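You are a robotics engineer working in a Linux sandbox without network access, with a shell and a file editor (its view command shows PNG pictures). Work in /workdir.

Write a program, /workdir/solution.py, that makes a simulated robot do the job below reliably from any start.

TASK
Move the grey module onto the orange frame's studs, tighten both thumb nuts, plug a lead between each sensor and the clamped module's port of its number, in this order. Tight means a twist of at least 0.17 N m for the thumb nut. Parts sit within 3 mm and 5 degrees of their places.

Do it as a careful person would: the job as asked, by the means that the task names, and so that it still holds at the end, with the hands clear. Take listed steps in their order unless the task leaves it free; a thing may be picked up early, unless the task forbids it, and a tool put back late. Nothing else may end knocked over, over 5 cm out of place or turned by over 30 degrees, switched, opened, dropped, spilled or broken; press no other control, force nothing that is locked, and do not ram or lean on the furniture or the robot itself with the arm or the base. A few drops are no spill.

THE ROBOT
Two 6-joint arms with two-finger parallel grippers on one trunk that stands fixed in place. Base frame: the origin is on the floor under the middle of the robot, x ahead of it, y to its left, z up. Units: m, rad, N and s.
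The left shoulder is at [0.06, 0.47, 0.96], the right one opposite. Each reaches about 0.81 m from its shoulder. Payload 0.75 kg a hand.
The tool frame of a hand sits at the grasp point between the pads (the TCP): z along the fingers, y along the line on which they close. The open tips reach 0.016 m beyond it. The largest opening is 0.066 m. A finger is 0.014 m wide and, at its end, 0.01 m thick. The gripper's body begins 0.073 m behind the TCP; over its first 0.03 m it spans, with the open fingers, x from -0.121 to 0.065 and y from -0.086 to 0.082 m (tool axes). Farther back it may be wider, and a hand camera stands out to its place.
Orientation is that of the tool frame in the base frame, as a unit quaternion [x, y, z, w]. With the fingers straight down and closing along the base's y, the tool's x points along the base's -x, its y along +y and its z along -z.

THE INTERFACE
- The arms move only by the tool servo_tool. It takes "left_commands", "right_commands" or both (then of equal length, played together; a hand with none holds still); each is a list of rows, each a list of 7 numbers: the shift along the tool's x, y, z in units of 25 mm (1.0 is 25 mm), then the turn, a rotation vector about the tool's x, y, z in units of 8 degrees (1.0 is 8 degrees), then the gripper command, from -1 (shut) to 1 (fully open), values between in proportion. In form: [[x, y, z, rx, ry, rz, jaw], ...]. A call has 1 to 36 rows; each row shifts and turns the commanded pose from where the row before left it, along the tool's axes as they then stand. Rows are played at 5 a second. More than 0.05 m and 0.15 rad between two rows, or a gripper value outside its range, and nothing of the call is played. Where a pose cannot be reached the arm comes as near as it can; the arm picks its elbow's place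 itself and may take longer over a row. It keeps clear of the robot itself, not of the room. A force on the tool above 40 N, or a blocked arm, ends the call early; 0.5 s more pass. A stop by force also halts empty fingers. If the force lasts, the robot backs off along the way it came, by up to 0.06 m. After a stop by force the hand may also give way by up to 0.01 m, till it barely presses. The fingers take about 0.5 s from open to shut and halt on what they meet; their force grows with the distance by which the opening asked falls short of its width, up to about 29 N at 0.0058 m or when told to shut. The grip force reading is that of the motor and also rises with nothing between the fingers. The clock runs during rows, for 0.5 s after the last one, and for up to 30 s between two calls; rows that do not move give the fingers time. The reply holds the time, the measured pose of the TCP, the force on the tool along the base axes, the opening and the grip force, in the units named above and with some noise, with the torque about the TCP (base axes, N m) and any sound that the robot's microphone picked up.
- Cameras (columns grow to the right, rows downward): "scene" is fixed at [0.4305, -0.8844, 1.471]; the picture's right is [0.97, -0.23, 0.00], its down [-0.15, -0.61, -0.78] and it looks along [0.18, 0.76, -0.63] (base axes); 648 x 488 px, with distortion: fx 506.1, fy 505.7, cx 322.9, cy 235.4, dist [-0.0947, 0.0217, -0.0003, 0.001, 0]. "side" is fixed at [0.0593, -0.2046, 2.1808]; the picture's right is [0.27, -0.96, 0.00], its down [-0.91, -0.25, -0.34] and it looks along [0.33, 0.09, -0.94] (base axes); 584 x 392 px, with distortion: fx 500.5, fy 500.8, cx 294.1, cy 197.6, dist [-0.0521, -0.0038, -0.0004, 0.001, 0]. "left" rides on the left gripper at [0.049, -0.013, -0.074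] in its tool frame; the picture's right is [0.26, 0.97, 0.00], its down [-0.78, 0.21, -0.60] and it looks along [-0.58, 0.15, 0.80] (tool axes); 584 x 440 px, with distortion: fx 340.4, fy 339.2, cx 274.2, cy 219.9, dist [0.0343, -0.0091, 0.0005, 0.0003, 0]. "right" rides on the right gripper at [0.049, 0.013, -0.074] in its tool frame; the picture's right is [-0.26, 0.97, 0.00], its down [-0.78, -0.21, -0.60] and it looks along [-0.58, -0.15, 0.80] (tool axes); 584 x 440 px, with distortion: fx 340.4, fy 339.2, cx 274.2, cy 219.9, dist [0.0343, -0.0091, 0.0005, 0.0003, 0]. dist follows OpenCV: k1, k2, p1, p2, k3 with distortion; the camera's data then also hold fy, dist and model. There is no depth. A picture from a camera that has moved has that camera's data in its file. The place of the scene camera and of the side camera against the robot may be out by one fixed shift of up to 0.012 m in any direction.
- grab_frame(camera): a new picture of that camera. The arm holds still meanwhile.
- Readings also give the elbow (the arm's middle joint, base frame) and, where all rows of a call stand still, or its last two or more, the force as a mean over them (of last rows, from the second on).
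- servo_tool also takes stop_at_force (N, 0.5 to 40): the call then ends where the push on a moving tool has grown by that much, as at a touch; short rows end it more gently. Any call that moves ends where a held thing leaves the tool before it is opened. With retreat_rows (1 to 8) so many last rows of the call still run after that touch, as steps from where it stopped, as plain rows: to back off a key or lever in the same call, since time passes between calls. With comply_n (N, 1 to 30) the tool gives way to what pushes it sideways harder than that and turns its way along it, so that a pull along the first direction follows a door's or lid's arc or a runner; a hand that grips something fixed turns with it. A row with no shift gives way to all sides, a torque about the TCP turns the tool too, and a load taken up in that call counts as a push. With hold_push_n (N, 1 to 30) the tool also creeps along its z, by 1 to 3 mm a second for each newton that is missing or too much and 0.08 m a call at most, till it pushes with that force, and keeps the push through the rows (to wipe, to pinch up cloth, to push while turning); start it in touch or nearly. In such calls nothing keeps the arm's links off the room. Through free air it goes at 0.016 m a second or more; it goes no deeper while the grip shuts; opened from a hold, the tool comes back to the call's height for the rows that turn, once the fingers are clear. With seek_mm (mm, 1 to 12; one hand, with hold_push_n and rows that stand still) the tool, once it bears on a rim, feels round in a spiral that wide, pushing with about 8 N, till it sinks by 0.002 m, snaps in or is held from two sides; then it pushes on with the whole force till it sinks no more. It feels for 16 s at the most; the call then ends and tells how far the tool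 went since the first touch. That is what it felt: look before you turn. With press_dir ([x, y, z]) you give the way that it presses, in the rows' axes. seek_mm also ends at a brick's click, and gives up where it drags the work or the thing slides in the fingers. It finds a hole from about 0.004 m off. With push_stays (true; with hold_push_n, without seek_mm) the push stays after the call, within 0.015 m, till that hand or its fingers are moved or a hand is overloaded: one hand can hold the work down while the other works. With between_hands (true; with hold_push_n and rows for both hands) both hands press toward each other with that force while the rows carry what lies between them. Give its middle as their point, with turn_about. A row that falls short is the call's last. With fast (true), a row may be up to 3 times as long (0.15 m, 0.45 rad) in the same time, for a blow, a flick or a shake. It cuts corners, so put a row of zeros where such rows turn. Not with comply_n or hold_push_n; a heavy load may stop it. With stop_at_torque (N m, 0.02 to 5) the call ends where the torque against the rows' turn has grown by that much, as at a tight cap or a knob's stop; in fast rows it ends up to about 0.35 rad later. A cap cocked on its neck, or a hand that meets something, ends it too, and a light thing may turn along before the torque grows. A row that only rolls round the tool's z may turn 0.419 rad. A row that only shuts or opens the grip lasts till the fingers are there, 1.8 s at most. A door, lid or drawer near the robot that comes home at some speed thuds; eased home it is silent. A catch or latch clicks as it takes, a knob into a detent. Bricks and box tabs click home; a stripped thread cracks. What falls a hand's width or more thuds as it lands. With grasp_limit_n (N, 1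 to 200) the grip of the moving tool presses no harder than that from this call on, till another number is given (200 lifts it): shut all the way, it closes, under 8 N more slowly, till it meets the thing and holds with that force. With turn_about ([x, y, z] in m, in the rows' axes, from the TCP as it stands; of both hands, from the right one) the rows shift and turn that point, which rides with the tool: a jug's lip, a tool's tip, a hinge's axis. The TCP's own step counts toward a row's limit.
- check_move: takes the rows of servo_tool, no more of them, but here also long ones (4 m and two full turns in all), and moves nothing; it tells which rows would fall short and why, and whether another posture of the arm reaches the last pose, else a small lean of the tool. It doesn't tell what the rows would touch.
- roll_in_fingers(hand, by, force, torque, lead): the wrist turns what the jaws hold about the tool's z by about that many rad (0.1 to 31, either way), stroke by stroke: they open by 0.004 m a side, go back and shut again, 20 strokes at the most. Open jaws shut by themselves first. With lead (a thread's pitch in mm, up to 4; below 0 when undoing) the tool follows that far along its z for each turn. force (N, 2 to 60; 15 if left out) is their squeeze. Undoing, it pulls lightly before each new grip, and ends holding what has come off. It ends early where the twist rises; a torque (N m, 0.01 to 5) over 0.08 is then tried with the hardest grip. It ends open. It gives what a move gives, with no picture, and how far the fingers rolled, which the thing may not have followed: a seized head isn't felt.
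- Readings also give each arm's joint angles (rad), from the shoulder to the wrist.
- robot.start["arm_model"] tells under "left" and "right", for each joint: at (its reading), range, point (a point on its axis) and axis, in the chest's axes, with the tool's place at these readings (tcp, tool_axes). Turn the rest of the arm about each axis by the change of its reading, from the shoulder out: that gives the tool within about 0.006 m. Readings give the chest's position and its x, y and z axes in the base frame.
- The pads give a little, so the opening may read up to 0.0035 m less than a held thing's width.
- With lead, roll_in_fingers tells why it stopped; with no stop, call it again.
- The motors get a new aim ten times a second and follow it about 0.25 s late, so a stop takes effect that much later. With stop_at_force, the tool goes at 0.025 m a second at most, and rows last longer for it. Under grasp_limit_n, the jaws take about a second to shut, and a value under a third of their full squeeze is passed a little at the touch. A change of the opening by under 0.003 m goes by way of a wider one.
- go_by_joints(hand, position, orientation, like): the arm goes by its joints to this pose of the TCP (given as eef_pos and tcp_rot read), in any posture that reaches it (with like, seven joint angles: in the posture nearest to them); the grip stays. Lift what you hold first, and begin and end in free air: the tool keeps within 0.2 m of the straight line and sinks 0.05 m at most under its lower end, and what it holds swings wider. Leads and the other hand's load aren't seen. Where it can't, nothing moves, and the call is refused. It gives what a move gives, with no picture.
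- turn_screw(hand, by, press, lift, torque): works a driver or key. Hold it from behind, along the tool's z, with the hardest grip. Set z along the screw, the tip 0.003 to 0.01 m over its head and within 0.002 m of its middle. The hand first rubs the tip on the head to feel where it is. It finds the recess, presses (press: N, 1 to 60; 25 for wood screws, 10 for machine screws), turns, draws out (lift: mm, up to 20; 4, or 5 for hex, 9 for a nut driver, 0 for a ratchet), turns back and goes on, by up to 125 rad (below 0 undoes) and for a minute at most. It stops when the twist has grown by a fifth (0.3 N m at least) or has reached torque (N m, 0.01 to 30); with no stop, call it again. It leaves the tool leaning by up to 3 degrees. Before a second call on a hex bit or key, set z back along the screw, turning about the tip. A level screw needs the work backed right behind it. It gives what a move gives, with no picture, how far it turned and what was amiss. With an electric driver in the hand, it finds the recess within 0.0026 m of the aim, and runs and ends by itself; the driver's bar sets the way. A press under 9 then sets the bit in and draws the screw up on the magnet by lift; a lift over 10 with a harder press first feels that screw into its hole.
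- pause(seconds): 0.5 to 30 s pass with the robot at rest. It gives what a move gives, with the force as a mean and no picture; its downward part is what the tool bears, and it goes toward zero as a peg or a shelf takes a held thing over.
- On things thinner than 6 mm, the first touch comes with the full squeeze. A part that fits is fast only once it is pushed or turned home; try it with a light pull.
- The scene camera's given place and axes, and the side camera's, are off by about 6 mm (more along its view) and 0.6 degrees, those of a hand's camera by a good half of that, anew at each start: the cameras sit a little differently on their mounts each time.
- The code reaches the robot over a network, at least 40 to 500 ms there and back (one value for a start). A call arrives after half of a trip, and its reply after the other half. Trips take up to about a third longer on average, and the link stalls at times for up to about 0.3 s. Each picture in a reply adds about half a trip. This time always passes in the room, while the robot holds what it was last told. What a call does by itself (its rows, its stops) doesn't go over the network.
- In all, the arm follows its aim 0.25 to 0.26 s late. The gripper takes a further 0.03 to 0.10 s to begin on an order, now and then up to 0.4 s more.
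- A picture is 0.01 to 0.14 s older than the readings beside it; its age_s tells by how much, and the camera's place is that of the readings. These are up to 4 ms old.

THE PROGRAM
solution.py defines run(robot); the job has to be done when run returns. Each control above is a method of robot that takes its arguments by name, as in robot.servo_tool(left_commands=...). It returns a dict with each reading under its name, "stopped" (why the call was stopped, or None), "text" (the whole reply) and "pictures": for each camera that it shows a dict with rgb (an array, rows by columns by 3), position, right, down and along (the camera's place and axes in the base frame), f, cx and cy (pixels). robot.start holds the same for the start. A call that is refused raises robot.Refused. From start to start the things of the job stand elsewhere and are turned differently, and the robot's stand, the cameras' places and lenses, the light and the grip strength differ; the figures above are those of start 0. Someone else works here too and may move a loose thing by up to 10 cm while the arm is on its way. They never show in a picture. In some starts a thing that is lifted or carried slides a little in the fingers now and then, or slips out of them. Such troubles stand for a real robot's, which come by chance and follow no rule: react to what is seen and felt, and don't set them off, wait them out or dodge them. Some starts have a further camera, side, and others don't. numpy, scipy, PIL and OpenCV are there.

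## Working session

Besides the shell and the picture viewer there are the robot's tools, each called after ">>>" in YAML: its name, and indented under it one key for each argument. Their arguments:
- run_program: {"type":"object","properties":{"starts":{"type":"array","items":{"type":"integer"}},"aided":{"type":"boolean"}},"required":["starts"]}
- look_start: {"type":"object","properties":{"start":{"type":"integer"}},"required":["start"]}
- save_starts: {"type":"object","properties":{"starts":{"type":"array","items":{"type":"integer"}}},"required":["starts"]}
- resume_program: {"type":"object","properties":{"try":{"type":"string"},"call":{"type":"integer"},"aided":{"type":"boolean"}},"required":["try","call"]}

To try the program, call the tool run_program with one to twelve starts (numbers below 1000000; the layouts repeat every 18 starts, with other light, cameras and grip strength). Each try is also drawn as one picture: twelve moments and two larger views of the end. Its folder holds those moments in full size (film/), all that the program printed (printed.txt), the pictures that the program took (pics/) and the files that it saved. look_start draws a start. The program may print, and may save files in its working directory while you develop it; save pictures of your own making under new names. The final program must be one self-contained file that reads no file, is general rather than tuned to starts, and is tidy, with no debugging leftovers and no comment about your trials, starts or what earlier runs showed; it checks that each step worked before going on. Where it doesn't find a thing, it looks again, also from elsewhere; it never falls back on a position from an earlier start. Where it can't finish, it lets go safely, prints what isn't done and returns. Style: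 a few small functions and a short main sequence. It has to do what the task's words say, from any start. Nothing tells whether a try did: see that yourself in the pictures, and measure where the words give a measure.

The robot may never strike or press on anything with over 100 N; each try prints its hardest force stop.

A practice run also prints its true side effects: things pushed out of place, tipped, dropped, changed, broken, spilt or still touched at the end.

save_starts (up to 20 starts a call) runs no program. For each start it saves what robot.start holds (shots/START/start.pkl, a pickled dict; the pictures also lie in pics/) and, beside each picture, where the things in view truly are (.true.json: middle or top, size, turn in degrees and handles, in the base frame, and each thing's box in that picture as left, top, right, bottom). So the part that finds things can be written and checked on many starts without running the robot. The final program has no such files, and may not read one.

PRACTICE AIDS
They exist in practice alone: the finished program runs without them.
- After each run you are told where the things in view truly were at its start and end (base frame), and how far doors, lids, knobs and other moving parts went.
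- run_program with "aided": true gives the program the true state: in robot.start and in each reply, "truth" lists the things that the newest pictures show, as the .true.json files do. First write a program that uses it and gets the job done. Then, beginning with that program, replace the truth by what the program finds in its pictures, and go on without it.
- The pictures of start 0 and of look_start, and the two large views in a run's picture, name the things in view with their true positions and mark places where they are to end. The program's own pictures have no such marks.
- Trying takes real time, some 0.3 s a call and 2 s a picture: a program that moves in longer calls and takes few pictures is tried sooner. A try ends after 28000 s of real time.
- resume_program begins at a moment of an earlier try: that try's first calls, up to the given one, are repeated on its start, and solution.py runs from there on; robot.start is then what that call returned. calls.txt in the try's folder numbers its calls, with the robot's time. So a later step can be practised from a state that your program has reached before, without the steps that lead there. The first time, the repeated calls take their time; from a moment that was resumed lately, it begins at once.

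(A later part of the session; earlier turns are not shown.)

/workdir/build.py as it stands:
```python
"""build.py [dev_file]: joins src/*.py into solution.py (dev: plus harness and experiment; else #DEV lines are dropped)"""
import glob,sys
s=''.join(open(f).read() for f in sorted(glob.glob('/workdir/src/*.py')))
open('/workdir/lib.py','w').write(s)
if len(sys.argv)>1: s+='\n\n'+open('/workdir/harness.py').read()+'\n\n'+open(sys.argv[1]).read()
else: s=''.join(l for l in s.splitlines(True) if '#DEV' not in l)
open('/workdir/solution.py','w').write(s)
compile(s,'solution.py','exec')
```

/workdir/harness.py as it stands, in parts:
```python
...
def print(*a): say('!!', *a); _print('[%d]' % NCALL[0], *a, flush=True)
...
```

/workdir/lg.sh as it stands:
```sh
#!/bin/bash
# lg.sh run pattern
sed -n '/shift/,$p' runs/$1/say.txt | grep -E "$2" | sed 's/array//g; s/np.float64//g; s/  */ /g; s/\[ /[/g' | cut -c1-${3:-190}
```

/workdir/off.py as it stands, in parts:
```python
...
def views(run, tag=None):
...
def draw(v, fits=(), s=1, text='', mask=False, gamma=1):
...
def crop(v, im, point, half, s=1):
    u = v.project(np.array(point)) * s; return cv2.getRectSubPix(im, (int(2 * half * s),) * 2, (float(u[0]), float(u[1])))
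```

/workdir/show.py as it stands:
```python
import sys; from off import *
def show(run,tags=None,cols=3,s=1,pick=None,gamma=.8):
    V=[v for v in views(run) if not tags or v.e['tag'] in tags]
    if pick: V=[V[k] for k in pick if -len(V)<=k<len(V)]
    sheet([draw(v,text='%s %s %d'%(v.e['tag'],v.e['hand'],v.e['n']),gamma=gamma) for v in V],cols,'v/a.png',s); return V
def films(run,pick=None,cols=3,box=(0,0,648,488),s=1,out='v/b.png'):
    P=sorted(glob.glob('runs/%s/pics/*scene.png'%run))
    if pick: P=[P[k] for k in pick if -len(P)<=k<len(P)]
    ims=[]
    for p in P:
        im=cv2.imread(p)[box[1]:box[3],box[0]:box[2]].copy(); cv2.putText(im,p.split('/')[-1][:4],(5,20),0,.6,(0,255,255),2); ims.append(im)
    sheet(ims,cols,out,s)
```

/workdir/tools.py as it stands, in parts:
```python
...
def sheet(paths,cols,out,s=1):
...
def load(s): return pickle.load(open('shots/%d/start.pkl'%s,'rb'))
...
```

View /workdir/v/b.png

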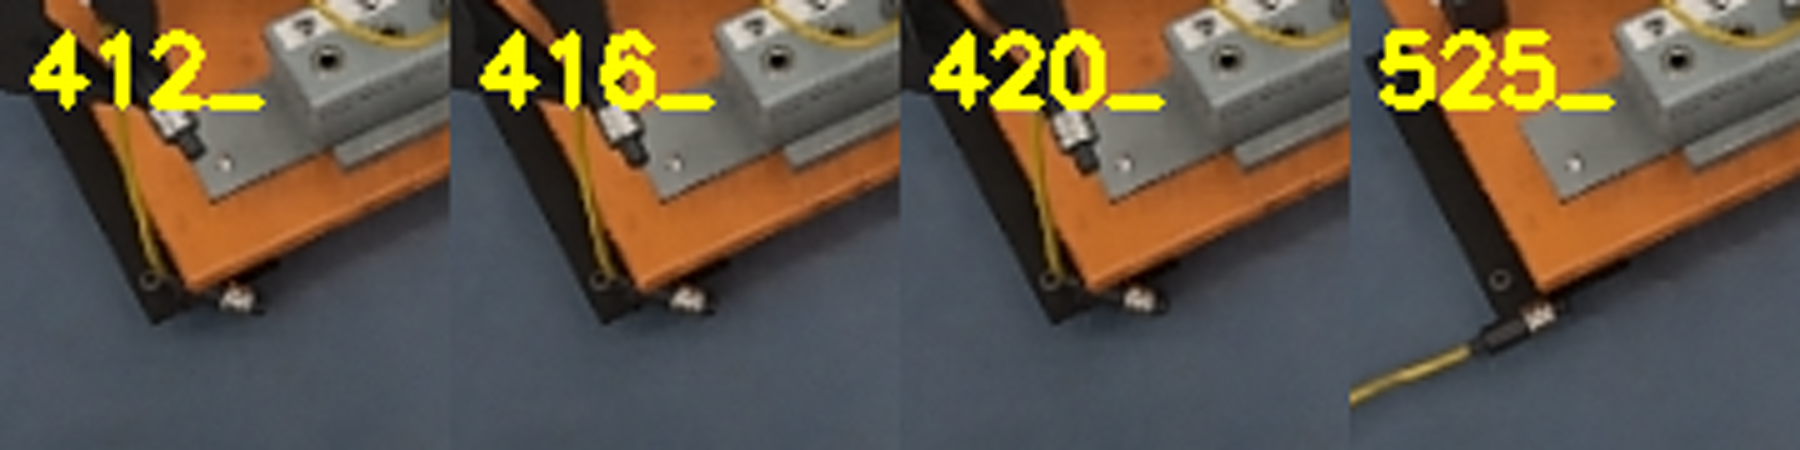

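```bash
cd /workdir && ./lg.sh 032_start13 '.' 220 | head -60; python3 -c "
from show import *
V=[v for v in views('032_start13') if v.e['tag'].startswith('nut')]
print(len(V))
for v in V[:14]: print(v.e['n'],[(t['centre'],t.get('tilt'),t.get('yaw')) for t in v.e['truth'] if 'nut' in t['name']])
sheet([draw(v,text='%s %s %d'%(v.e['tag'],v.e['hand'],v.e['n']),gamma=.8) for v in V[:9]],3,'v/a.png',1)
"
```

```text
[80 276s] shift [-3.24 -0.37 2.1 ]
[80 276s] -- nut left
[90 300s] nut seen [0.81 -1.15 -0.49] 55 0.86 tilt 40
[94 305s] held nut [-0.2 2. -1.5 -0.1 1. 0. ] 37 0.9 0.0235
[97 314s] held nut [-0.2 0.3 0.4 0. -0.1 -0. ] 40 0.95 0.0235
[103 324s] swing 45 [0.13 -0.03 -0.08] 0.13 0.0239 [(0.803, -24.0)]
[104 325s] pull 0.5
[104 325s] peck [0. 0.] at [-0.26 0.38 3.94] True
[114 342s] on stud [0.42 0.53 6.43] 65 0.93 [(0.803, -23.0)]
[116 354s] swing 80 [-0.19 -0.17 -0.5 ] 0.19 0.0231 [(0.803, -103.0)]
[119 362s] on stud [0.42 0.32 6.04] 63 0.96 [(0.803, -103.0)]
[121 374s] swing 80 [-0.24 -1.72 0.88] 0.16 0.0235 [(0.802, 170.0)]
[124 382s] on stud [0.27 0.37 6.07] 65 0.94 [(0.802, 170.0)]
[126 395s] swing 80 [-0.32 -0.48 -0.61] 0.19 0.0236 [(0.802, 89.0)]
[129 403s] on stud [0.36 0.23 5.81] 63 0.91 [(0.802, 89.0)]
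[131 415s] swing 81 [-0.43 -0.62 0.79] 0.18 0.0234 [(0.802, 16.0)]
[134 424s] on stud [0.41 0.17 5.63] 64 0.93 [(0.802, 16.0)]
[136 436s] swing 80 [-0.61 0.94 -0.19] 0.18 0.0234 [(0.802, -66.0)]
[139 445s] on stud [0.25 0.47 5.27] 63 0.94 [(0.802, -66.0)]
[141 456s] swing 80 [-0.3 -0.82 0.68] 0.19 0.0232 [(0.802, -136.0)]
[144 464s] on stud [0.38 0.25 5.52] 61 0.91 [(0.802, -136.0)]
[146 475s] swing 80 [-0.3 -0.73 0.5 ] 0.11 0.0235 [(0.801, 140.0)]
[149 484s] on stud [0.27 0.44 4.93] 62 0.91 [(0.801, 140.0)]
[151 493s] swing 80 [-0.12 -0.87 1.29] 0.15 0.0235 [(0.801, 59.0)]
[154 501s] on stud [0.31 0.21 4.55] 65 0.93 [(0.801, 59.0)]
[156 513s] swing 81 [-0.4 -0.03 -0.1 ] 0.16 0.0234 [(0.801, -15.0)]
[159 521s] on stud [0.31 0.23 4.5 ] 61 0.91 [(0.801, -16.0)]
[161 533s] swing 80 [-0.19 -0.59 0.81] 0.15 0.0234 [(0.801, -101.0)]
[164 540s] on stud [0.16 0.18 4.02] 64 0.94 [(0.801, -102.0)]
[166 552s] swing 80 [-0.42 -0.74 0.13] 0.14 0.0234 [(0.8, 177.0)]
[169 560s] on stud [0.23 0.42 4.24] 63 0.91 [(0.8, 176.0)]
[171 572s] swing 80 [-0.38 -0.67 -0.5 ] 0.19 0.0235 [(0.8, 104.0)]
[174 580s] on stud [0.35 0.32 3.71] 61 0.91 [(0.8, 104.0)]
[176 592s] swing 81 [0.02 -0.88 1.09] 0.13 0.0233 [(0.8, 19.0)]
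[179 600s] on stud [0.15 0.34 3.5 ] 63 0.91 [(0.8, 19.0)]
[181 613s] swing 80 [-0.26 -0.42 -0.36] 0.12 0.0239 [(0.8, -63.0)]
[184 621s] on stud [0.3 0.31 3.52] 62 0.91 [(0.8, -63.0)]
[186 633s] swing 80 [-0.46 -0.37 0.57] 0.01 0.0234 [(0.8, -135.0)]
[189 641s] on stud [0.2 0.27 3.43] 62 0.89 [(0.8, -136.0)]
[191 654s] swing 80 [-0.56 -0.33 -0.54] 0.16 0.0233 [(0.799, 141.0)]
[194 662s] on stud [0.15 0.2 2.98] 62 0.92 [(0.799, 141.0)]
[196 674s] swing 81 [-0.43 0.04 1.05] 0.03 0.0237 [(0.799, 63.0)]
[199 682s] on stud [0.2 0.23 2.74] 60 0.89 [(0.799, 63.0)]
[201 694s] swing 80 [-0.22 -0.63 1.61] 0.15 0.0234 [(0.799, -15.0)]
[204 702s] on stud [0.33 0.23 2.61] 61 0.88 [(0.799, -15.0)]
[206 714s] swing 81 [-0.38 -0.65 0.2 ] 0.08 0.0232 [(0.799, -102.0)]
[209 722s] on stud [0.18 0.45 2.37] 60 0.89 [(0.799, -102.0)]
[211 734s] swing 80 [-0.2 -0.77 0.83] 0.15 0.0232 [(0.798, 176.0)]
[214 742s] on stud [0.09 0.31 2.16] 64 0.92 [(0.798, 176.0)]
[216 754s] swing 81 [-0.41 -0.54 -0.15] 0.1 0.0235 [(0.798, 103.0)]
[219 763s] on stud [0.19 0.43 1.91] 60 0.91 [(0.798, 103.0)]
[221 775s] swing 80 [-0.18 -1.14 0.95] 0.19 0.0231 [(0.798, 19.0)]
[224 783s] on stud [0.02 0.68 1.51] 61 0.88 [(0.798, 19.0)]
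[226 795s] swing 80 [-0.22 -0.21 -0.19] 0.16 0.0237 [(0.798, -61.0)]
[229 803s] on stud [0.05 0.19 1.1 ] 59 0.88 [(0.798, -62.0)]
[231 815s] swing 80 [-0.35 -0.76 1.53] 0.11 0.0235 [(0.798, -134.0)]
[234 823s] on stud [0.15 0.33 1.37] 60 0.89 [(0.798, -135.0)]
[236 836s] swing 80 [-0.26 -0.46 0.3 ] 0.11 0.0235 [(0.797, 139.0)]
[239 844s] on stud [-0.03 0.59 0.93] 61 0.87 [(0.797, 139.0)]
[241 857s] swing 80 [-0.52 0.06 -0.37] 0.13 0.0235 [(0.797, 58.0)]
58
82 [([0.695, 0.303, 0.75], 0, -142.0), ([0.614, 0.202, 0.75], 0, -9.0)]
84 [([0.695, 0.303, 0.75], 0, -142.0), ([0.614, 0.202, 0.75], 0, -9.0)]
90 [([0.695, 0.303, 0.75], 0, -142.0), ([0.614, 0.202, 0.75], 0, -9.0)]
94 [([0.695, 0.303, 0.75], 0, -142.0), ([0.614, 0.202, 0.776], 1, -9.0)]
97 [([0.695, 0.303, 0.75], 0, -142.0), ([0.602, 0.109, 0.815], 1, 18.0)]
114 [([0.695, 0.303, 0.75], 0, -142.0), ([0.601, 0.108, 0.803], 0, -23.0)]
119 [([0.695, 0.303, 0.75], 0, -142.0), ([0.601, 0.108, 0.803], 0, -103.0)]
124 [([0.695, 0.303, 0.75], 0, -142.0), ([0.601, 0.108, 0.802], 0, 170.0)]
129 [([0.695, 0.303, 0.75], 0, -142.0), ([0.601, 0.108, 0.802], 0, 89.0)]
134 [([0.695, 0.303, 0.75], 0, -142.0), ([0.601, 0.108, 0.802], 0, 16.0)]
139 [([0.695, 0.303, 0.75], 0, -142.0), ([0.601, 0.108, 0.802], 0, -66.0)]
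144 [([0.695, 0.303, 0.75], 0, -142.0), ([0.601, 0.108, 0.802], 0, -136.0)]
149 [([0.695, 0.303, 0.75], 0, -142.0), ([0.601, 0.108, 0.801], 0, 140.0)]
154 [([0.695, 0.303, 0.75], 0, -142.0), ([0.601, 0.108, 0.801], 0, 59.0)]
```

View /workdir/v/a.png

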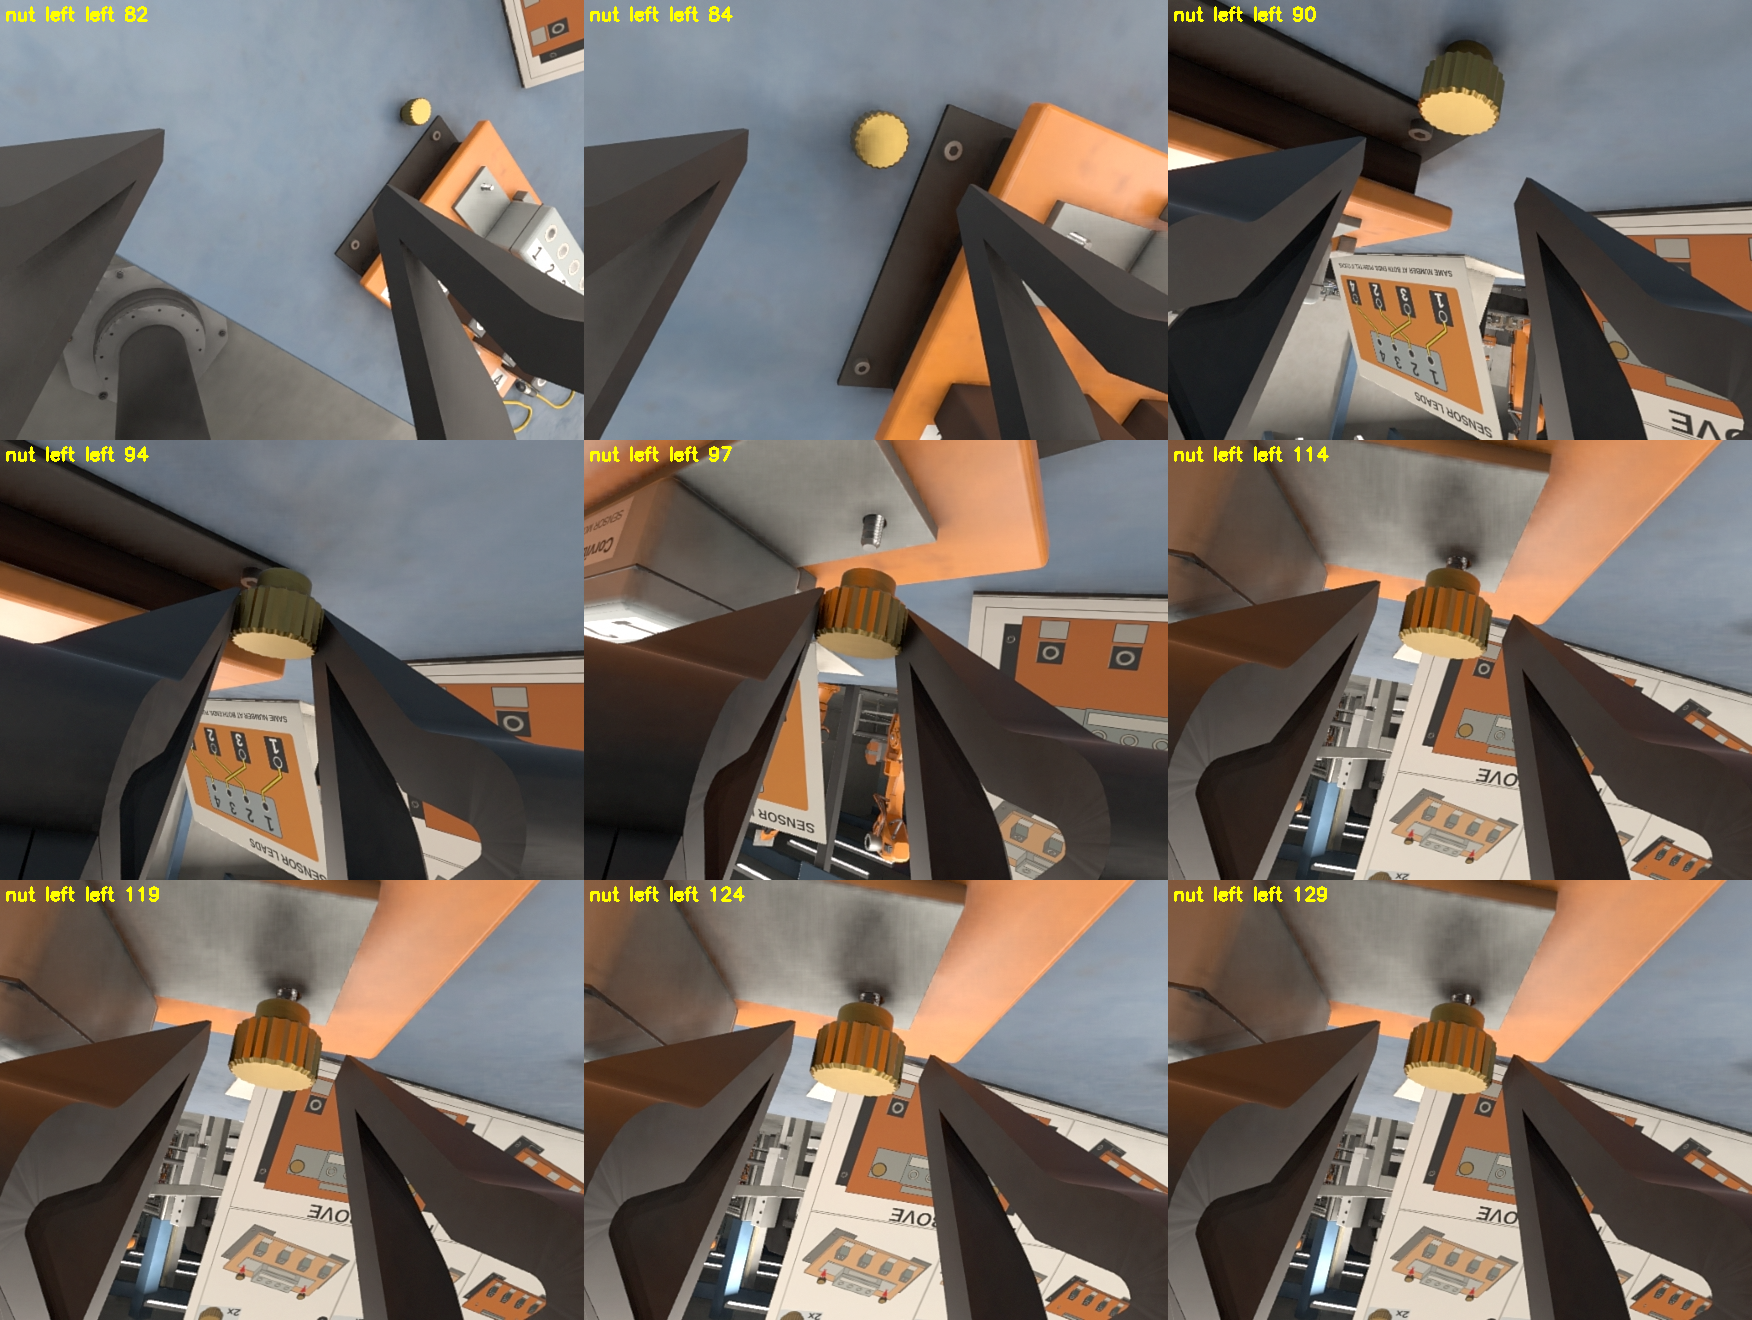

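```bash
cd /workdir && sed -n '/NUT left/,$p' runs/032_start13/say.txt | sed 's/array//g; s/np.float64//g; s/  */ /g; s/\[ /[/g' | cut -c1-200 | head -30; grep -B12 "NUT left" runs/032_start13/say.txt | cut -c1-250; python3 -c "
from show import *
V=[v for v in views('032_start13') if v.e['tag']=='nut right']
print(len(V))
ims=[]
for v in V:
    T=[t for t in v.e['truth'] if 'nut' in t['name'] and t['centre'][2]<.79]
    print(v.e['n'],[(t['centre'],t.get('tilt'),t.get('yaw')) for t in T])
    if T: ims.append(crop(v,draw(v,s=3,gamma=.8),np.array(T[0]['centre'])+[-.003,0,.002],55,3))
sheet(ims[:24],6,'v/a.png',1)
"
```

```text
[263 903s] !! NUT left True
[263 903s] -- nut right
[275 931s] UNSETTLED left [0.77 -2.88 1.82] 0.002 3
[276 931s] nut seen [3. 2.57 0.03] 51 0.86 tilt 20
[283 938s] held nut [-0.7 0.5 1.1 0. 2. -0. ] 36 0.94 0.0233
[284 942s] servo_tool {} | stopped in row 10 (left hand): the held thing left the tool; the commanded pose is now the measured one
[284 942s] !! fit_nut: a part slipped out of the left hand
[285 942s] film []
[305 982s] nut seen [0.92 3.73 -0.49] 26 0.46 tilt 20
[308 985s] !! fit_nut: the left hand missed the nut
[309 985s] film []
[321 1010s] UNSETTLED left [1.68 1.77 2.23] 0.002 3
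[322 1010s] nut seen [-3.18 0.01 -1.06] 23 0.42 tilt 10
[322 1010s] !! fit_nut: the nut is no longer where it was
[323 1010s] film []
[336 1035s] nut seen [-0.7 -0.24 -1.04] 27 0.48 tilt 10
[340 1040s] !! fit_nut: the left hand missed the nut
[341 1040s] film []
[354 1065s] nut seen [-2.28 0.86 -0.63] 20 0.36 tilt 10
[354 1065s] !! fit_nut: the nut is no longer where it was
[355 1065s] film []
[368 1091s] nut seen [3.94 -0.15 0.97] 23 0.4 tilt 10
[368 1091s] !! fit_nut: the nut is no longer where it was
[369 1091s] film []
[372 1095s] !! NUT right False
[372 1095s] !! cpu 66
[234 823s]    on stud [0.15 0.33 1.37] 60 0.89 [(0.798, -135.0)]
[236 836s]    swing 80 [-0.26 -0.46  0.3 ] 0.11 0.0235 [(0.797, 139.0)]
[239 844s]    on stud [-0.03  0.59  0.93] 61 0.87 [(0.797, 139.0)]
[241 857s]    swing 80 [-0.52  0.06 -0.37] 0.13 0.0235 [(0.797, 58.0)]
[244 865s]    on stud [0.03 0.16 0.96] 59 0.88 [(0.797, 58.0)]
[246 876s]    swing 58 [-0.1  -0.78  0.61] 0.28 0.0236 [(0.797, 8.0)]
[249 883s]    on stud [-0.12  0.52  0.87] 59 0.88 [(0.797, 8.0)]
[251 886s] servo_tool {'stop_at_torque': 0.17} | stopped in row 4 (left hand): the torque grew by the amount asked; the commanded pose is now the measured one
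[251 886s]    swing 9 [-0.08  0.25 -0.25] -0.08 0.0235 [(0.797, 1.0)]
[254 889s]    on stud [0.13 0.26 0.6 ] 61 0.88 [(0.797, 1.0)]
[258 897s]    swing 40 [-0.3  -0.07 -0.05] 0.31 0.0233 [(0.797, -3.0)]
[260 898s]    on stud [-0.01 -0.01  0.47] 61 0.91 [(0.797, -3.0)]
[263 903s] !! NUT left True
23
265 [([0.695, 0.303, 0.75], 0, -142.0)]
267 [([0.695, 0.303, 0.75], 0, -142.0)]
269 [([0.695, 0.303, 0.75], 0, -142.0)]
276 [([0.695, 0.303, 0.75], 0, -142.0)]
283 [([0.693, 0.304, 0.778], 1, -142.0)]
291 [([0.686, 0.401, 0.752], 55, -161.0)]
293 [([0.686, 0.401, 0.752], 55, -161.0)]
295 [([0.686, 0.401, 0.752], 55, -161.0)]
297 [([0.686, 0.401, 0.752], 55, -161.0)]
299 [([0.686, 0.401, 0.752], 55, -161.0)]
305 [([0.686, 0.401, 0.752], 55, -161.0)]
314 [([0.669, 0.408, 0.752], 90, 173.0)]
316 [([0.669, 0.408, 0.752], 90, 173.0)]
322 [([0.669, 0.408, 0.752], 90, 173.0)]
328 [([0.669, 0.408, 0.752], 90, 173.0)]
330 [([0.669, 0.408, 0.752], 90, 173.0)]
336 [([0.669, 0.408, 0.752], 90, 173.0)]
346 [([0.662, 0.412, 0.752], 90, -4.0)]
348 [([0.662, 0.412, 0.752], 90, -4.0)]
354 [([0.662, 0.412, 0.752], 90, -4.0)]
360 [([0.662, 0.412, 0.752], 90, -4.0)]
362 [([0.662, 0.412, 0.752], 90, -4.0)]
368 [([0.662, 0.412, 0.752], 90, -4.0)]
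```

View /workdir/v/a.png

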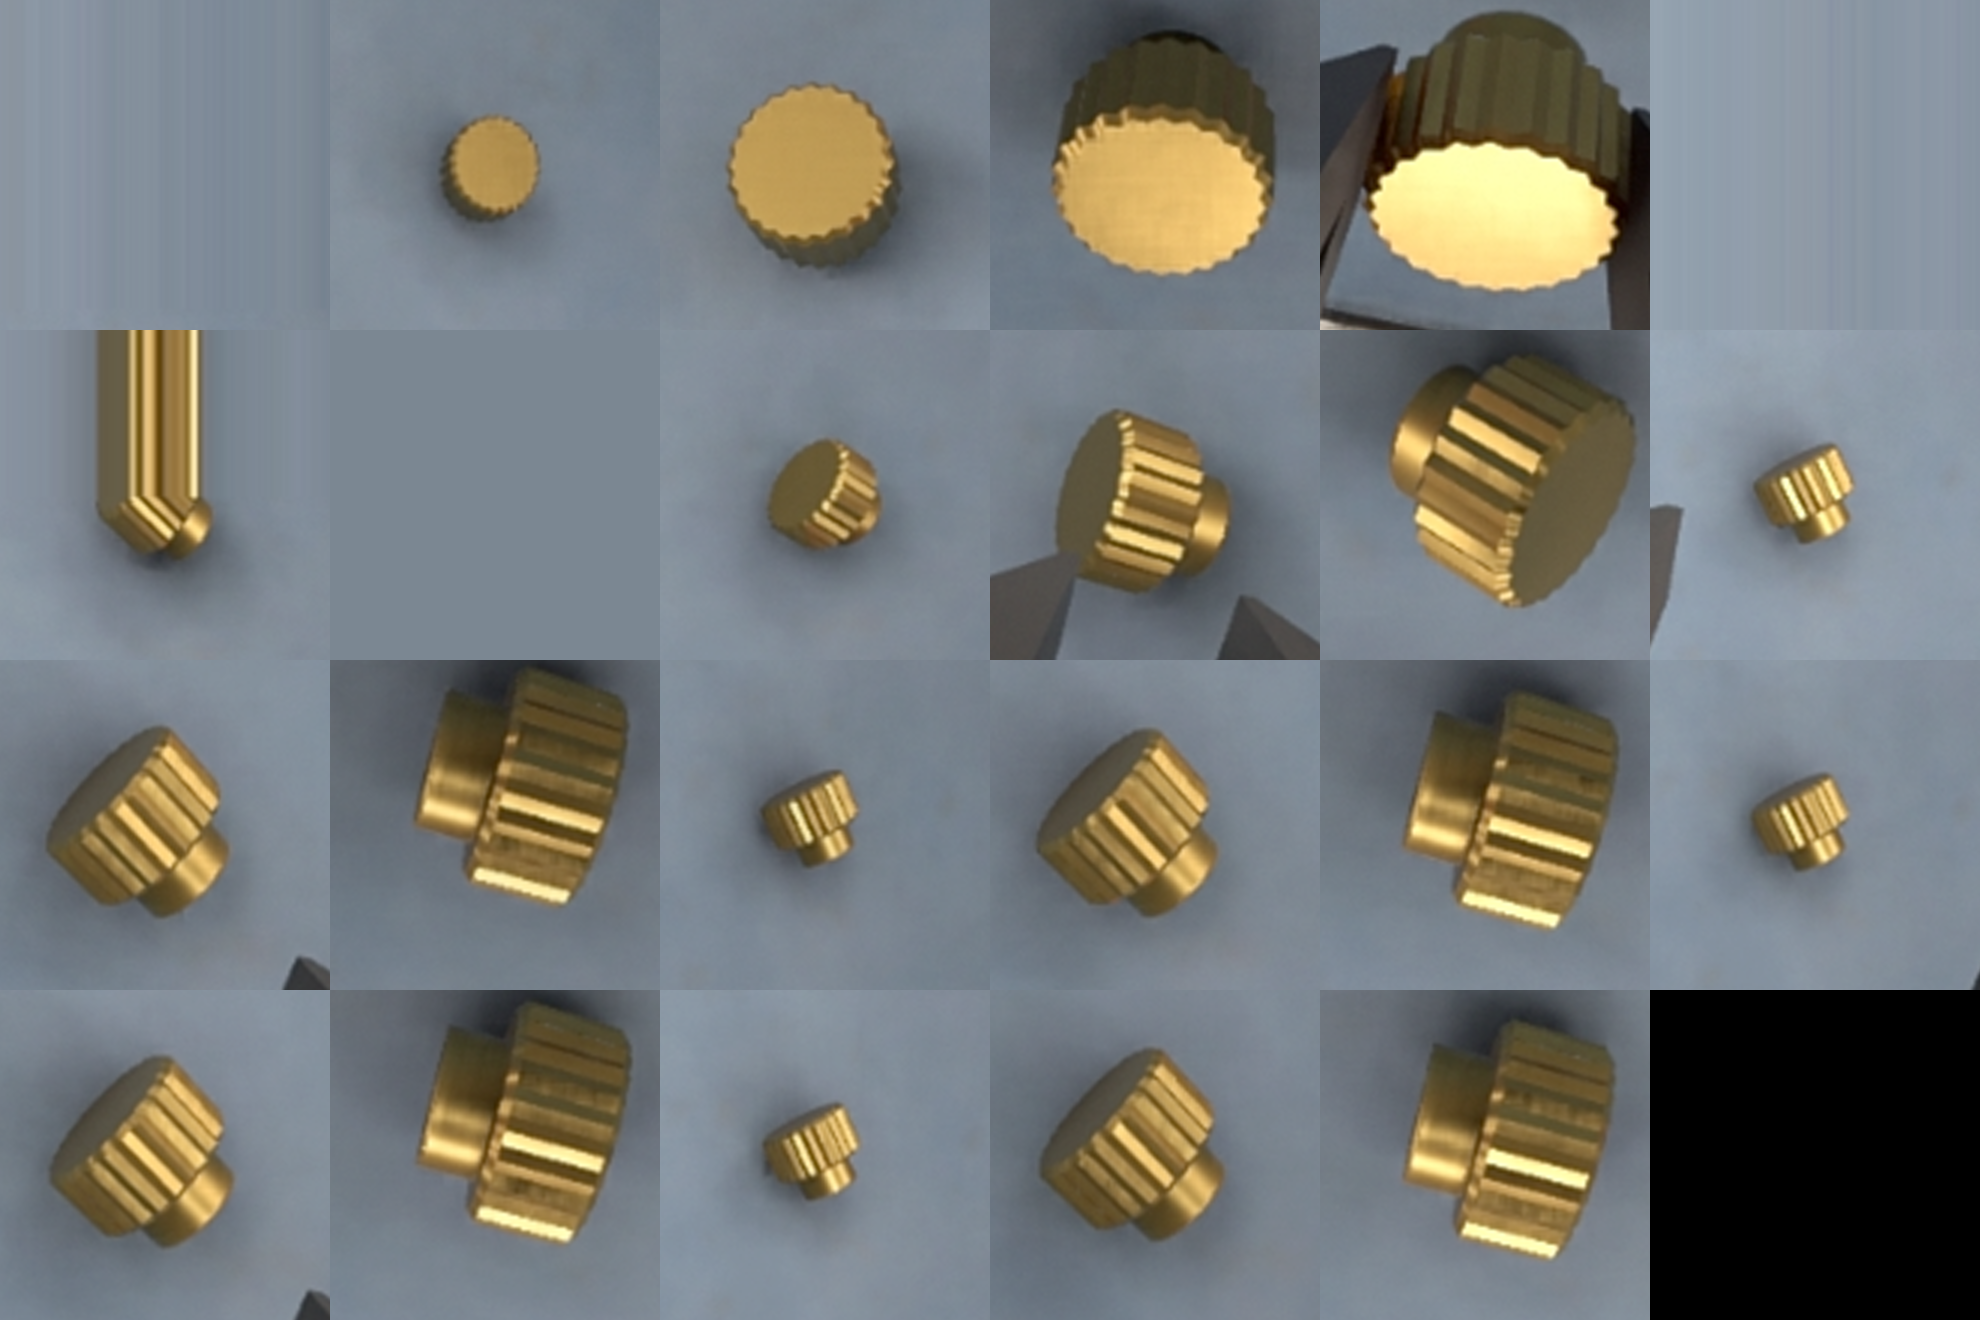

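```bash
cd /workdir && for s in 0 12 8; do echo == $s; grep -E -B9 "NUT (left|right)" runs/032_start$s/say.txt | grep -v "on stud" | sed 's/array//g; s/np.float64//g; s/  */ /g; s/\[ /[/g' | cut -c1-150; done; sed -n '/FAULT/,$p' runs/032_start5/say.txt | sed 's/array//g; s/np.float64//g; s/  */ /g; s/\[ /[/g' | grep -v film | cut -c1-200 | head -50;  python3 -c "
from show import *
V=[v for v in views('032_start5') if v.e['tag']=='pick' and v.e['n']>345]
print([v.e['n'] for v in V])
sheet([draw(v,text='%s %s %d'%(v.e['tag'],v.e['hand'],v.e['n']),gamma=.8) for v in V[:12]],4,'v/a.png',.8)
"
```

```text
== 0
[290 964s] swing 70 [-0.15 1.02 -0.88] 0.13 0.023 [(0.797, -92.0)]
[296 985s] swing 70 [-0.26 1.43 -2.38] 0.21 0.0236 [(0.797, -158.0)]
[301 999s] servo_tool {'stop_at_torque': 0.17} | stopped in row 8 (left hand): the torque grew by the amount asked; the commanded pose is now the meas
[301 999s] swing 19 [0.92 -0.42 1.18] -0.18 0.0233 [(0.797, -163.0)]
[306 1009s] swing 40 [-0.69 0.93 -1.23] 0.42 0.0235 [(0.797, -174.0)]
[311 1016s] !! NUT left True
--
[504 1711s] swing 91 [-1.59 -1.13 -0.03] 0.05 0.0234 [(0.797, 115.0)]
[509 1733s] swing 91 [0.42 -0.86 0.56] 0.09 0.023 [(0.797, 25.0)]
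[514 1751s] servo_tool {'stop_at_torque': 0.17} | stopped in row 16 (right hand): the torque grew by the amount asked; the commanded pose is now the m
[514 1751s] swing 49 [-2.64 -2.18 -0.42] -0.27 0.0232 [(0.797, -24.0)]
[523 1766s] swing 39 [-0.28 0.95 -1.19] 0.33 0.0231 [(0.797, -38.0)]
[528 1774s] !! NUT right True
== 12
[247 750s] swing 75 [0.29 -0.98 0.18] 0.17 0.0238 [(0.797, -53.0)]
[252 767s] swing 76 [0.59 -0.26 0.65] 0.19 0.0233 [(0.797, -128.0)]
[257 781s] servo_tool {'stop_at_torque': 0.17} | stopped in row 18 (left hand): the torque grew by the amount asked; the commanded pose is now the mea
[257 781s] swing 39 [0.68 0.19 0.84] -0.17 0.0231 [(0.797, -149.0)]
[263 792s] swing 40 [-0.16 0.55 -0.24] 0.25 0.0231 [(0.797, -152.0)]
[268 797s] !! NUT left True
--
[454 1311s] swing 80 [0.74 -0.06 0.4 ] 0.1 0.0234 [(0.797, 82.0)]
[459 1328s] swing 80 [1.13 0.38 1.04] 0.25 0.0234 [(0.797, -2.0)]
[464 1339s] servo_tool {'stop_at_torque': 0.17} | stopped in row 8 (right hand): the torque grew by the amount asked; the commanded pose is now the me
[464 1339s] swing 26 [-0.38 0.37 0.24] -0.15 0.0233 [(0.797, -9.0)]
[469 1348s] swing 41 [0.95 1.86 -2.04] 0.14 0.0237 [(0.797, -14.0)]
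[474 1354s] !! NUT right True
== 8
[245 790s] swing 95 [-0.44 -0.03 0.49] 0.17 0.0238 [(0.797, 137.0)]
[250 808s] swing 96 [-0.54 -0.44 0.73] 0.3 0.0238 [(0.797, 41.0)]
[255 819s] servo_tool {'stop_at_torque': 0.17} | stopped in row 3 (left hand): the torque grew by the amount asked; the commanded pose is now the meas
[255 819s] swing 8 [0.89 -0.26 0.49] -0.17 0.0234 [(0.797, 32.0)]
[261 827s] swing 40 [0.42 -0.58 1.69] 0.31 0.0234 [(0.797, 26.0)]
[266 832s] !! NUT left True
--
[366 1072s] swing 325 [1.27 1.18 0.19] 0.08 0.0235 [(0.798, 108.0)]
[375 1102s] swing 325 [0.99 0.74 0.09] 0.1 0.023 [(0.797, 150.0)]
[383 1126s] servo_tool {'stop_at_torque': 0.17} | stopped in row 21 (right hand): the torque grew by the amount asked; the commanded pose is now the m
[383 1126s] swing 146 [0.65 0.65 -2.49] -0.24 0.0231 [(0.797, 1.0)]
[389 1136s] swing 40 [-0.9 -0.36 0.3 ] 0.38 0.0232 [(0.797, -9.0)]
[394 1141s] !! NUT right True
[370 819s] FAULT [3, 'pinch', 'right', 0]
[371 822s] servo_tool {} | heard: thud, thud
[372 823s] !! fit_lead: a part slipped out of the right hand
[378 838s] -- pick
[381 846s] plugs [[516.0, -317.0, 745.0], [495.0, -303.0, 745.0]] [(3.52), (3.3)]
[386 858s] plug seen [-0.9 -2. -0.2 0.1 -0.2 -0.1] 59 0.85 tilt 9
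[394 865s] course 20 1.08
[397 889s] -- pinch
[398 889s] course 2 [0.9 0.6 0.2 0.4 2.2 inf inf 2. 2. 2.4 2.7]
[401 896s] hanging left (64, (0.9), ([0.83, 6.49, 12.5 ]), ([-0.08, 0.08, 0.99]), [('true', ([-5.4, 1. , 1.6]), 7, 'est', 6)])
[403 899s] hanging left (62, (0.88), ([-1.24, -3.81, -4.76]), ([-0.08, 0.05, 1. ]), [('true', ([-4.2, 4.6, 6.4]), 7, 'est', 5)])
[403 899s] course 0 [0.1 0.1 0.1 0.1]
[407 906s] caught left 0.0032
[407 906s] -- swap
[408 910s] course 24 0.72
[410 920s] course 24 0.8
[412 925s] draw 71.0 [1.6 1.2 5.3] [-4.7 4.8 -5.1]
[413 926s] draw 65.7 [1.3 2.5 7. ] [-2.4 2.9 -5.5]
[414 927s] draw 61.7 [0.6 2. 8.5] [-1.4 0.4 -4.9]
[415 928s] draw 59.4 [1.8 2.9 9.6] [-0.8 0.2 -5.4]
[416 929s] draw 58.0 [2.6 1.9 9.5] [-0.9 0.4 -6.4]
[416 929s] taut 192 lean 14 alpha 98 -1.0
[420 934s] -- first
[420 934s] course 4 [1.1 1. 1. 1. 1. 1.6 inf 2.3 1.6 1.6 1.7 1.7 1.8]
[425 952s] hanging right (69, (0.91), ([-5. , 14.73, -1.15]), ([-0.08, -0.15, 0.99]), [('true', ([-7. , -2.8, -1.2]), 9, 'est', 10)])
[427 955s] hanging right (68, (0.91), ([0.31, -0.67, 0.4 ]), ([-0.06, -0.12, 0.99]), [('true', ([-7.2, -3. , -0.6]), 9, 'est', 8)])
[429 959s] hanging right (69, (0.92), ([0.01, -0.55, 0.61]), ([0.01, -0.1 , 1. ]), [('true', ([-7.8, -2.3, -1.2]), 9, 'est', 5)])
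[429 959s] course 0 [0.1 0.5 1. 1.4]
[433 967s] caught right 0.0135
[434 967s] held plug [-0.09 -0.67 -2. ] alpha 61 39 0.66 0.0135 [('true', ([-6.3, -0.9, -1. ]), 9, 'est', 10)]
[434 967s] course 5 0.58
[440 984s] -- sensor
[443 986s] held plug [-0.55 -0.8 1.32] alpha 62 40 0.7 0.0135 [('true', ([-7.8, -0.6, -0.4]), 2, 'est', 2)]
[450 992s] peck [0. 0.] at [0.48 1.79 11.9 ] False
[453 994s] held plug [0.06 -0.68 -0.16] alpha 63 44 0.78 0.0135 [('true', ([-7.5, -0.9, 0.3]), 0, 'est', 0)]
[464 1002s] servo_tool {} | heard: snap
[464 1002s] push 8 [1.25 -0.24 2.08] [-4.1 -9.1 14.7]
[464 1002s] peck [0. -0.4] at [1.25 -0.64 2.08] True
[470 1016s] -- second
[471 1016s] course 9 [inf inf inf inf inf inf inf 1.3 0.8 0.8 0.8 0.8 0.9]
[475 1033s] hanging right (65, (0.86), ([0.9 , 6.66, 8.7 ]), ([0.08, 0.04, 1. ]), [('true', ([-5.1, -5.6, -0.1]), 6, 'est', 5)])
[477 1037s] hanging right (68, (0.9), ([0.09, -0.59, 0.69]), ([0.08, 0.04, 1. ]), [('true', ([-5.2, -5. , -0.8]), 6, 'est', 5)])
[477 1037s] course 0 [0. 0.2 0.4 0.6]
[481 1044s] caught right 0.0137
[482 1044s] held plug [0.82 -0.63 -0.43] alpha 65 42 0.7 0.0137 [('true', ([-5.3, -5. , -1.2]), 2, 'est', 2)]
[487 1059s] -- round
[487 1059s] course 21 0.47
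[495 1076s] -- port
[497 1079s] held plug [-0.1 -0.63 -0.35] alpha 68 43 0.72 0.0136 [('true', ([-6.8, 30.5, -23.4]), 1, 'est', 3), ('true', ([-5.8, -2.5, -0.4]), 3, 'est', 3)]
[507 1088s] servo_tool {} | heard: snap
[355, 361, 381, 386, 516, 518, 520, 522, 525, 528, 533, 548, 550, 552, 554, 557, 560, 565, 580, 582, 584, 586, 589, 592, 597]
```

View /workdir/v/a.png

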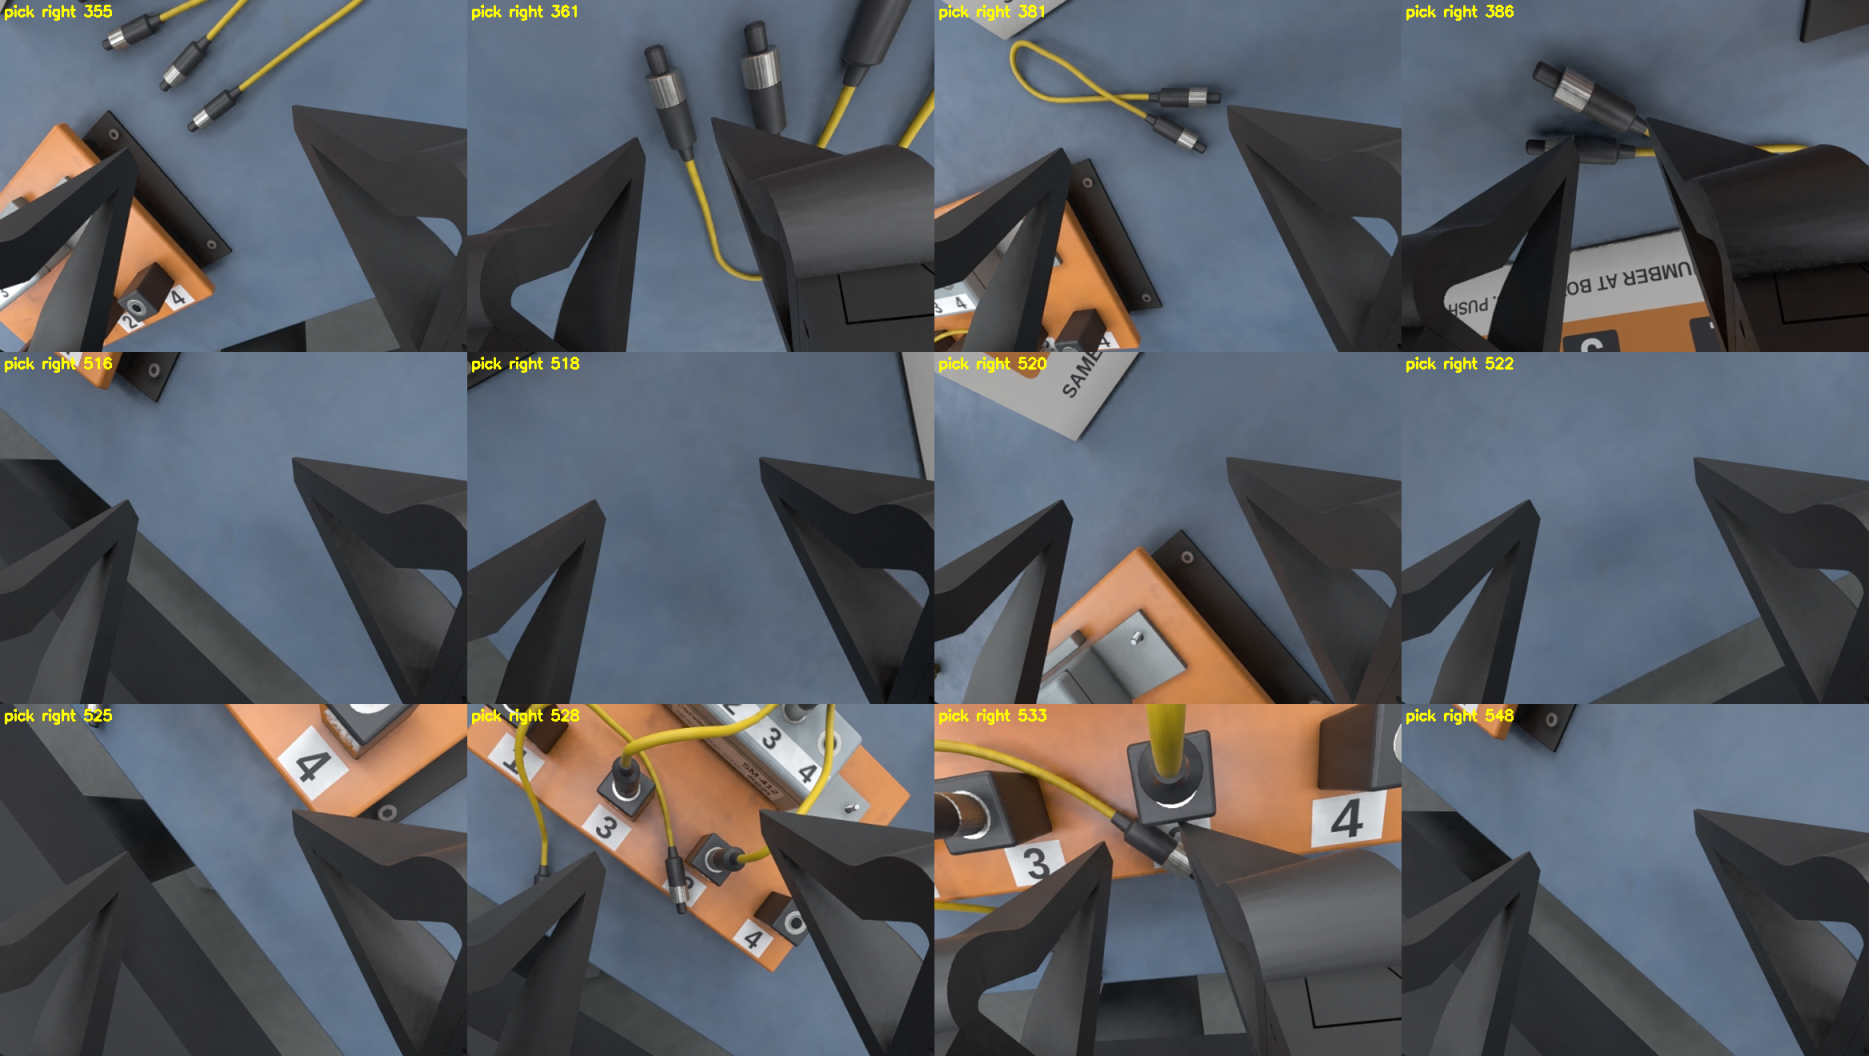

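```bash
cd /workdir && cp -r src bak/src_032
cat > t32.py <<'EOF'
from off import *
import glob
# all logged views with loose or held nuts, with truth
D=[]
for r in sorted(glob.glob('runs/02[2-6]_start*'))+sorted(glob.glob('runs/032_start*')):
    try: L=pickle.load(open(r+'/log.pkl','rb'))
    except Exception as e: continue
    n=0
    for e in L:
        if e['tag'].startswith('nut') or 'nut' in e['tag']:
            T=[t for t in e['truth'] or [] if 'nut' in t['name']]
            n+=1
            for t in T:
                if t['tilt']>10: D.append((r,e['n'],t['centre'],t['tilt'],t['yaw']))
    if n: print(r,n,set(e['tag'] for e in L))
import itertools
for k,g in itertools.groupby(D,lambda d:(d[0],tuple(d[2]),d[3])): print(k,[d[1] for d in g])
print(T)
EOF
python3 t32.py; cat tools.py | head -40
```

```text
runs/022_start9 3 {'nut', 'module'}
runs/023_start9 53 {'nut'}
runs/024_start9 3 {'nut', 'turn', 'held', 'module'}
runs/025_start10 3 {'nut', 'turn', 'survey', 'held', 'module'}
runs/025_start4 3 {'nut', 'turn', 'survey', 'held', 'module'}
runs/025_start5 3 {'nut', 'turn', 'survey', 'held', 'module'}
runs/025_start9 3 {'nut', 'turn', 'survey', 'held', 'module'}
runs/026_start0 84 {'nut right', 'survey', 'table', 'nut left', 'module'}
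runs/026_start11 75 {'survey', 'nut left', 'nut right', 'module'}
runs/026_start12 62 {'survey', 'nut left', 'nut right', 'module'}
runs/026_start2 55 {'nut right', 'survey', 'table', 'nut left', 'module'}
runs/026_start3 67 {'nut right', 'survey', 'table', 'nut left', 'module'}
runs/026_start8 48 {'nut right', 'survey', 'table', 'nut left', 'module'}
runs/032_start0 79 {'survey', 'nut left', 'nut right', 'module'}
runs/032_start12 74 {'survey', 'nut left', 'nut right', 'module'}
runs/032_start13 58 {'survey', 'nut left', 'nut right', 'module'}
runs/032_start8 48 {'survey', 'nut left', 'nut right', 'module'}
('runs/026_start11', (0.484, 0.131, 0.803), 135) [109]
('runs/026_start11', (0.48, 0.13, 0.797), 180) [118, 121, 123, 125, 131, 136, 139, 150]
('runs/026_start11', (0.478, 0.128, 0.797), 180) [165, 170]
('runs/026_start11', (0.525, 0.129, 0.795), 164) [177]
('runs/026_start11', (0.53, 0.131, 0.792), 180) [185]
('runs/026_start11', (0.531, 0.131, 0.792), 180) [194]
('runs/026_start11', (0.532, 0.131, 0.792), 180) [201, 208]
('runs/026_start11', (0.533, 0.131, 0.792), 180) [215]
('runs/026_start11', (0.539, 0.137, 0.792), 180) [220, 229, 235, 237, 239, 241, 244, 247, 249, 252, 255, 258, 260, 263, 265, 274, 276, 278, 280, 283, 286, 295, 297, 299, 301, 304, 307, 309, 312, 315, 318, 320, 323, 325, 334, 336, 338, 340, 343, 346, 348, 351, 354, 357, 359, 362, 364, 373, 375, 377, 379, 382, 385]
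('runs/032_start13', (0.686, 0.401, 0.752), 55) [291, 293, 295, 297, 299, 305]
('runs/032_start13', (0.669, 0.408, 0.752), 90) [314, 316, 322, 328, 330, 336]
('runs/032_start13', (0.662, 0.412, 0.752), 90) [346, 348, 354, 360, 362, 368]
[{'name': 'thumb nut', 'centre': [0.501, -0.208, 0.797], 'size': [0.024, 0.024, 0.02], 'yaw': -9.0, 'tilt': 0, 'foot_top_z': [0.787, 0.807]}, {'name': 'thumb nut', 'centre': [0.501, 0.008, 0.797], 'size': [0.024, 0.024, 0.02], 'yaw': 26.0, 'tilt': 0, 'foot_top_z': [0.787, 0.807]}]
import cv2, numpy as np, json, pickle
def up(path, box=None, s=3, out='v/a.png'):
    im=cv2.imread(path)
    if box: im=im[box[1]:box[3],box[0]:box[2]]
    cv2.imwrite(out,cv2.resize(im,None,fx=s,fy=s,interpolation=cv2.INTER_CUBIC))
def sheet(paths,cols,out,s=1):
    ims=[cv2.imread(p) if isinstance(p,str) else p for p in paths]
    h=max(i.shape[0] for i in ims); w=max(i.shape[1] for i in ims)
    rows=(len(ims)+cols-1)//cols
    S=np.zeros((rows*h,cols*w,3),np.uint8)
    for k,i in enumerate(ims):
        S[k//cols*h:k//cols*h+i.shape[0],k%cols*w:k%cols*w+i.shape[1]]=i
    if s!=1: S=cv2.resize(S,None,fx=s,fy=s,interpolation=cv2.INTER_AREA if s<1 else cv2.INTER_CUBIC)
    cv2.imwrite(out,S)
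def load(s): return pickle.load(open('shots/%d/start.pkl'%s,'rb'))
def KD(p): return np.array([[p['f'],0,p['cx']],[0,p['fy'],p['cy']],[0,0,1.]]),np.array(p['dist'],float)
def Rc(p): return np.array([p['right'],p['down'],p['along']]).T
def proj(p,X):
    K,D=KD(p); Xc=(np.asarray(X,float).reshape(-1,3)-p['position'])@Rc(p)
    return cv2.projectPoints(Xc,np.zeros(3),np.zeros(3),K,D)[0].reshape(-1,2)
def topview(p,z,x0=0.15,x1=0.85,y0=-0.55,y1=0.55,res=0.001):
    xs=np.arange(x1,x0,-res); ys=np.arange(y1,y0,-res)
    X,Y=np.meshgrid(xs,ys,indexing='ij')
    uv=proj(p,np.stack([X,Y,np.full_like(X,z)],-1)).reshape(X.shape+(2,)).astype(np.float32)
    return cv2.remap(p['rgb'],uv[...,0],uv[...,1],cv2.INTER_LINEAR)
def truth(s):
    import glob
    T={}
    for f in glob.glob('shots/%d/pics/*.true.json'%s):
        for t in json.load(open(f))['things']: T[(t['name'],tuple(t['centre']))]=t
    return list(T.values())
def pics(run): return [e for e in pickle.load(open('runs/%s/log.pkl'%run,'rb')) if e['kind']=='pic']
def lab(im,t):
    im=np.ascontiguousarray(im[...,::-1]); cv2.putText(im,str(t),(5,22),0,0.7,(0,255,255),2); return im
```

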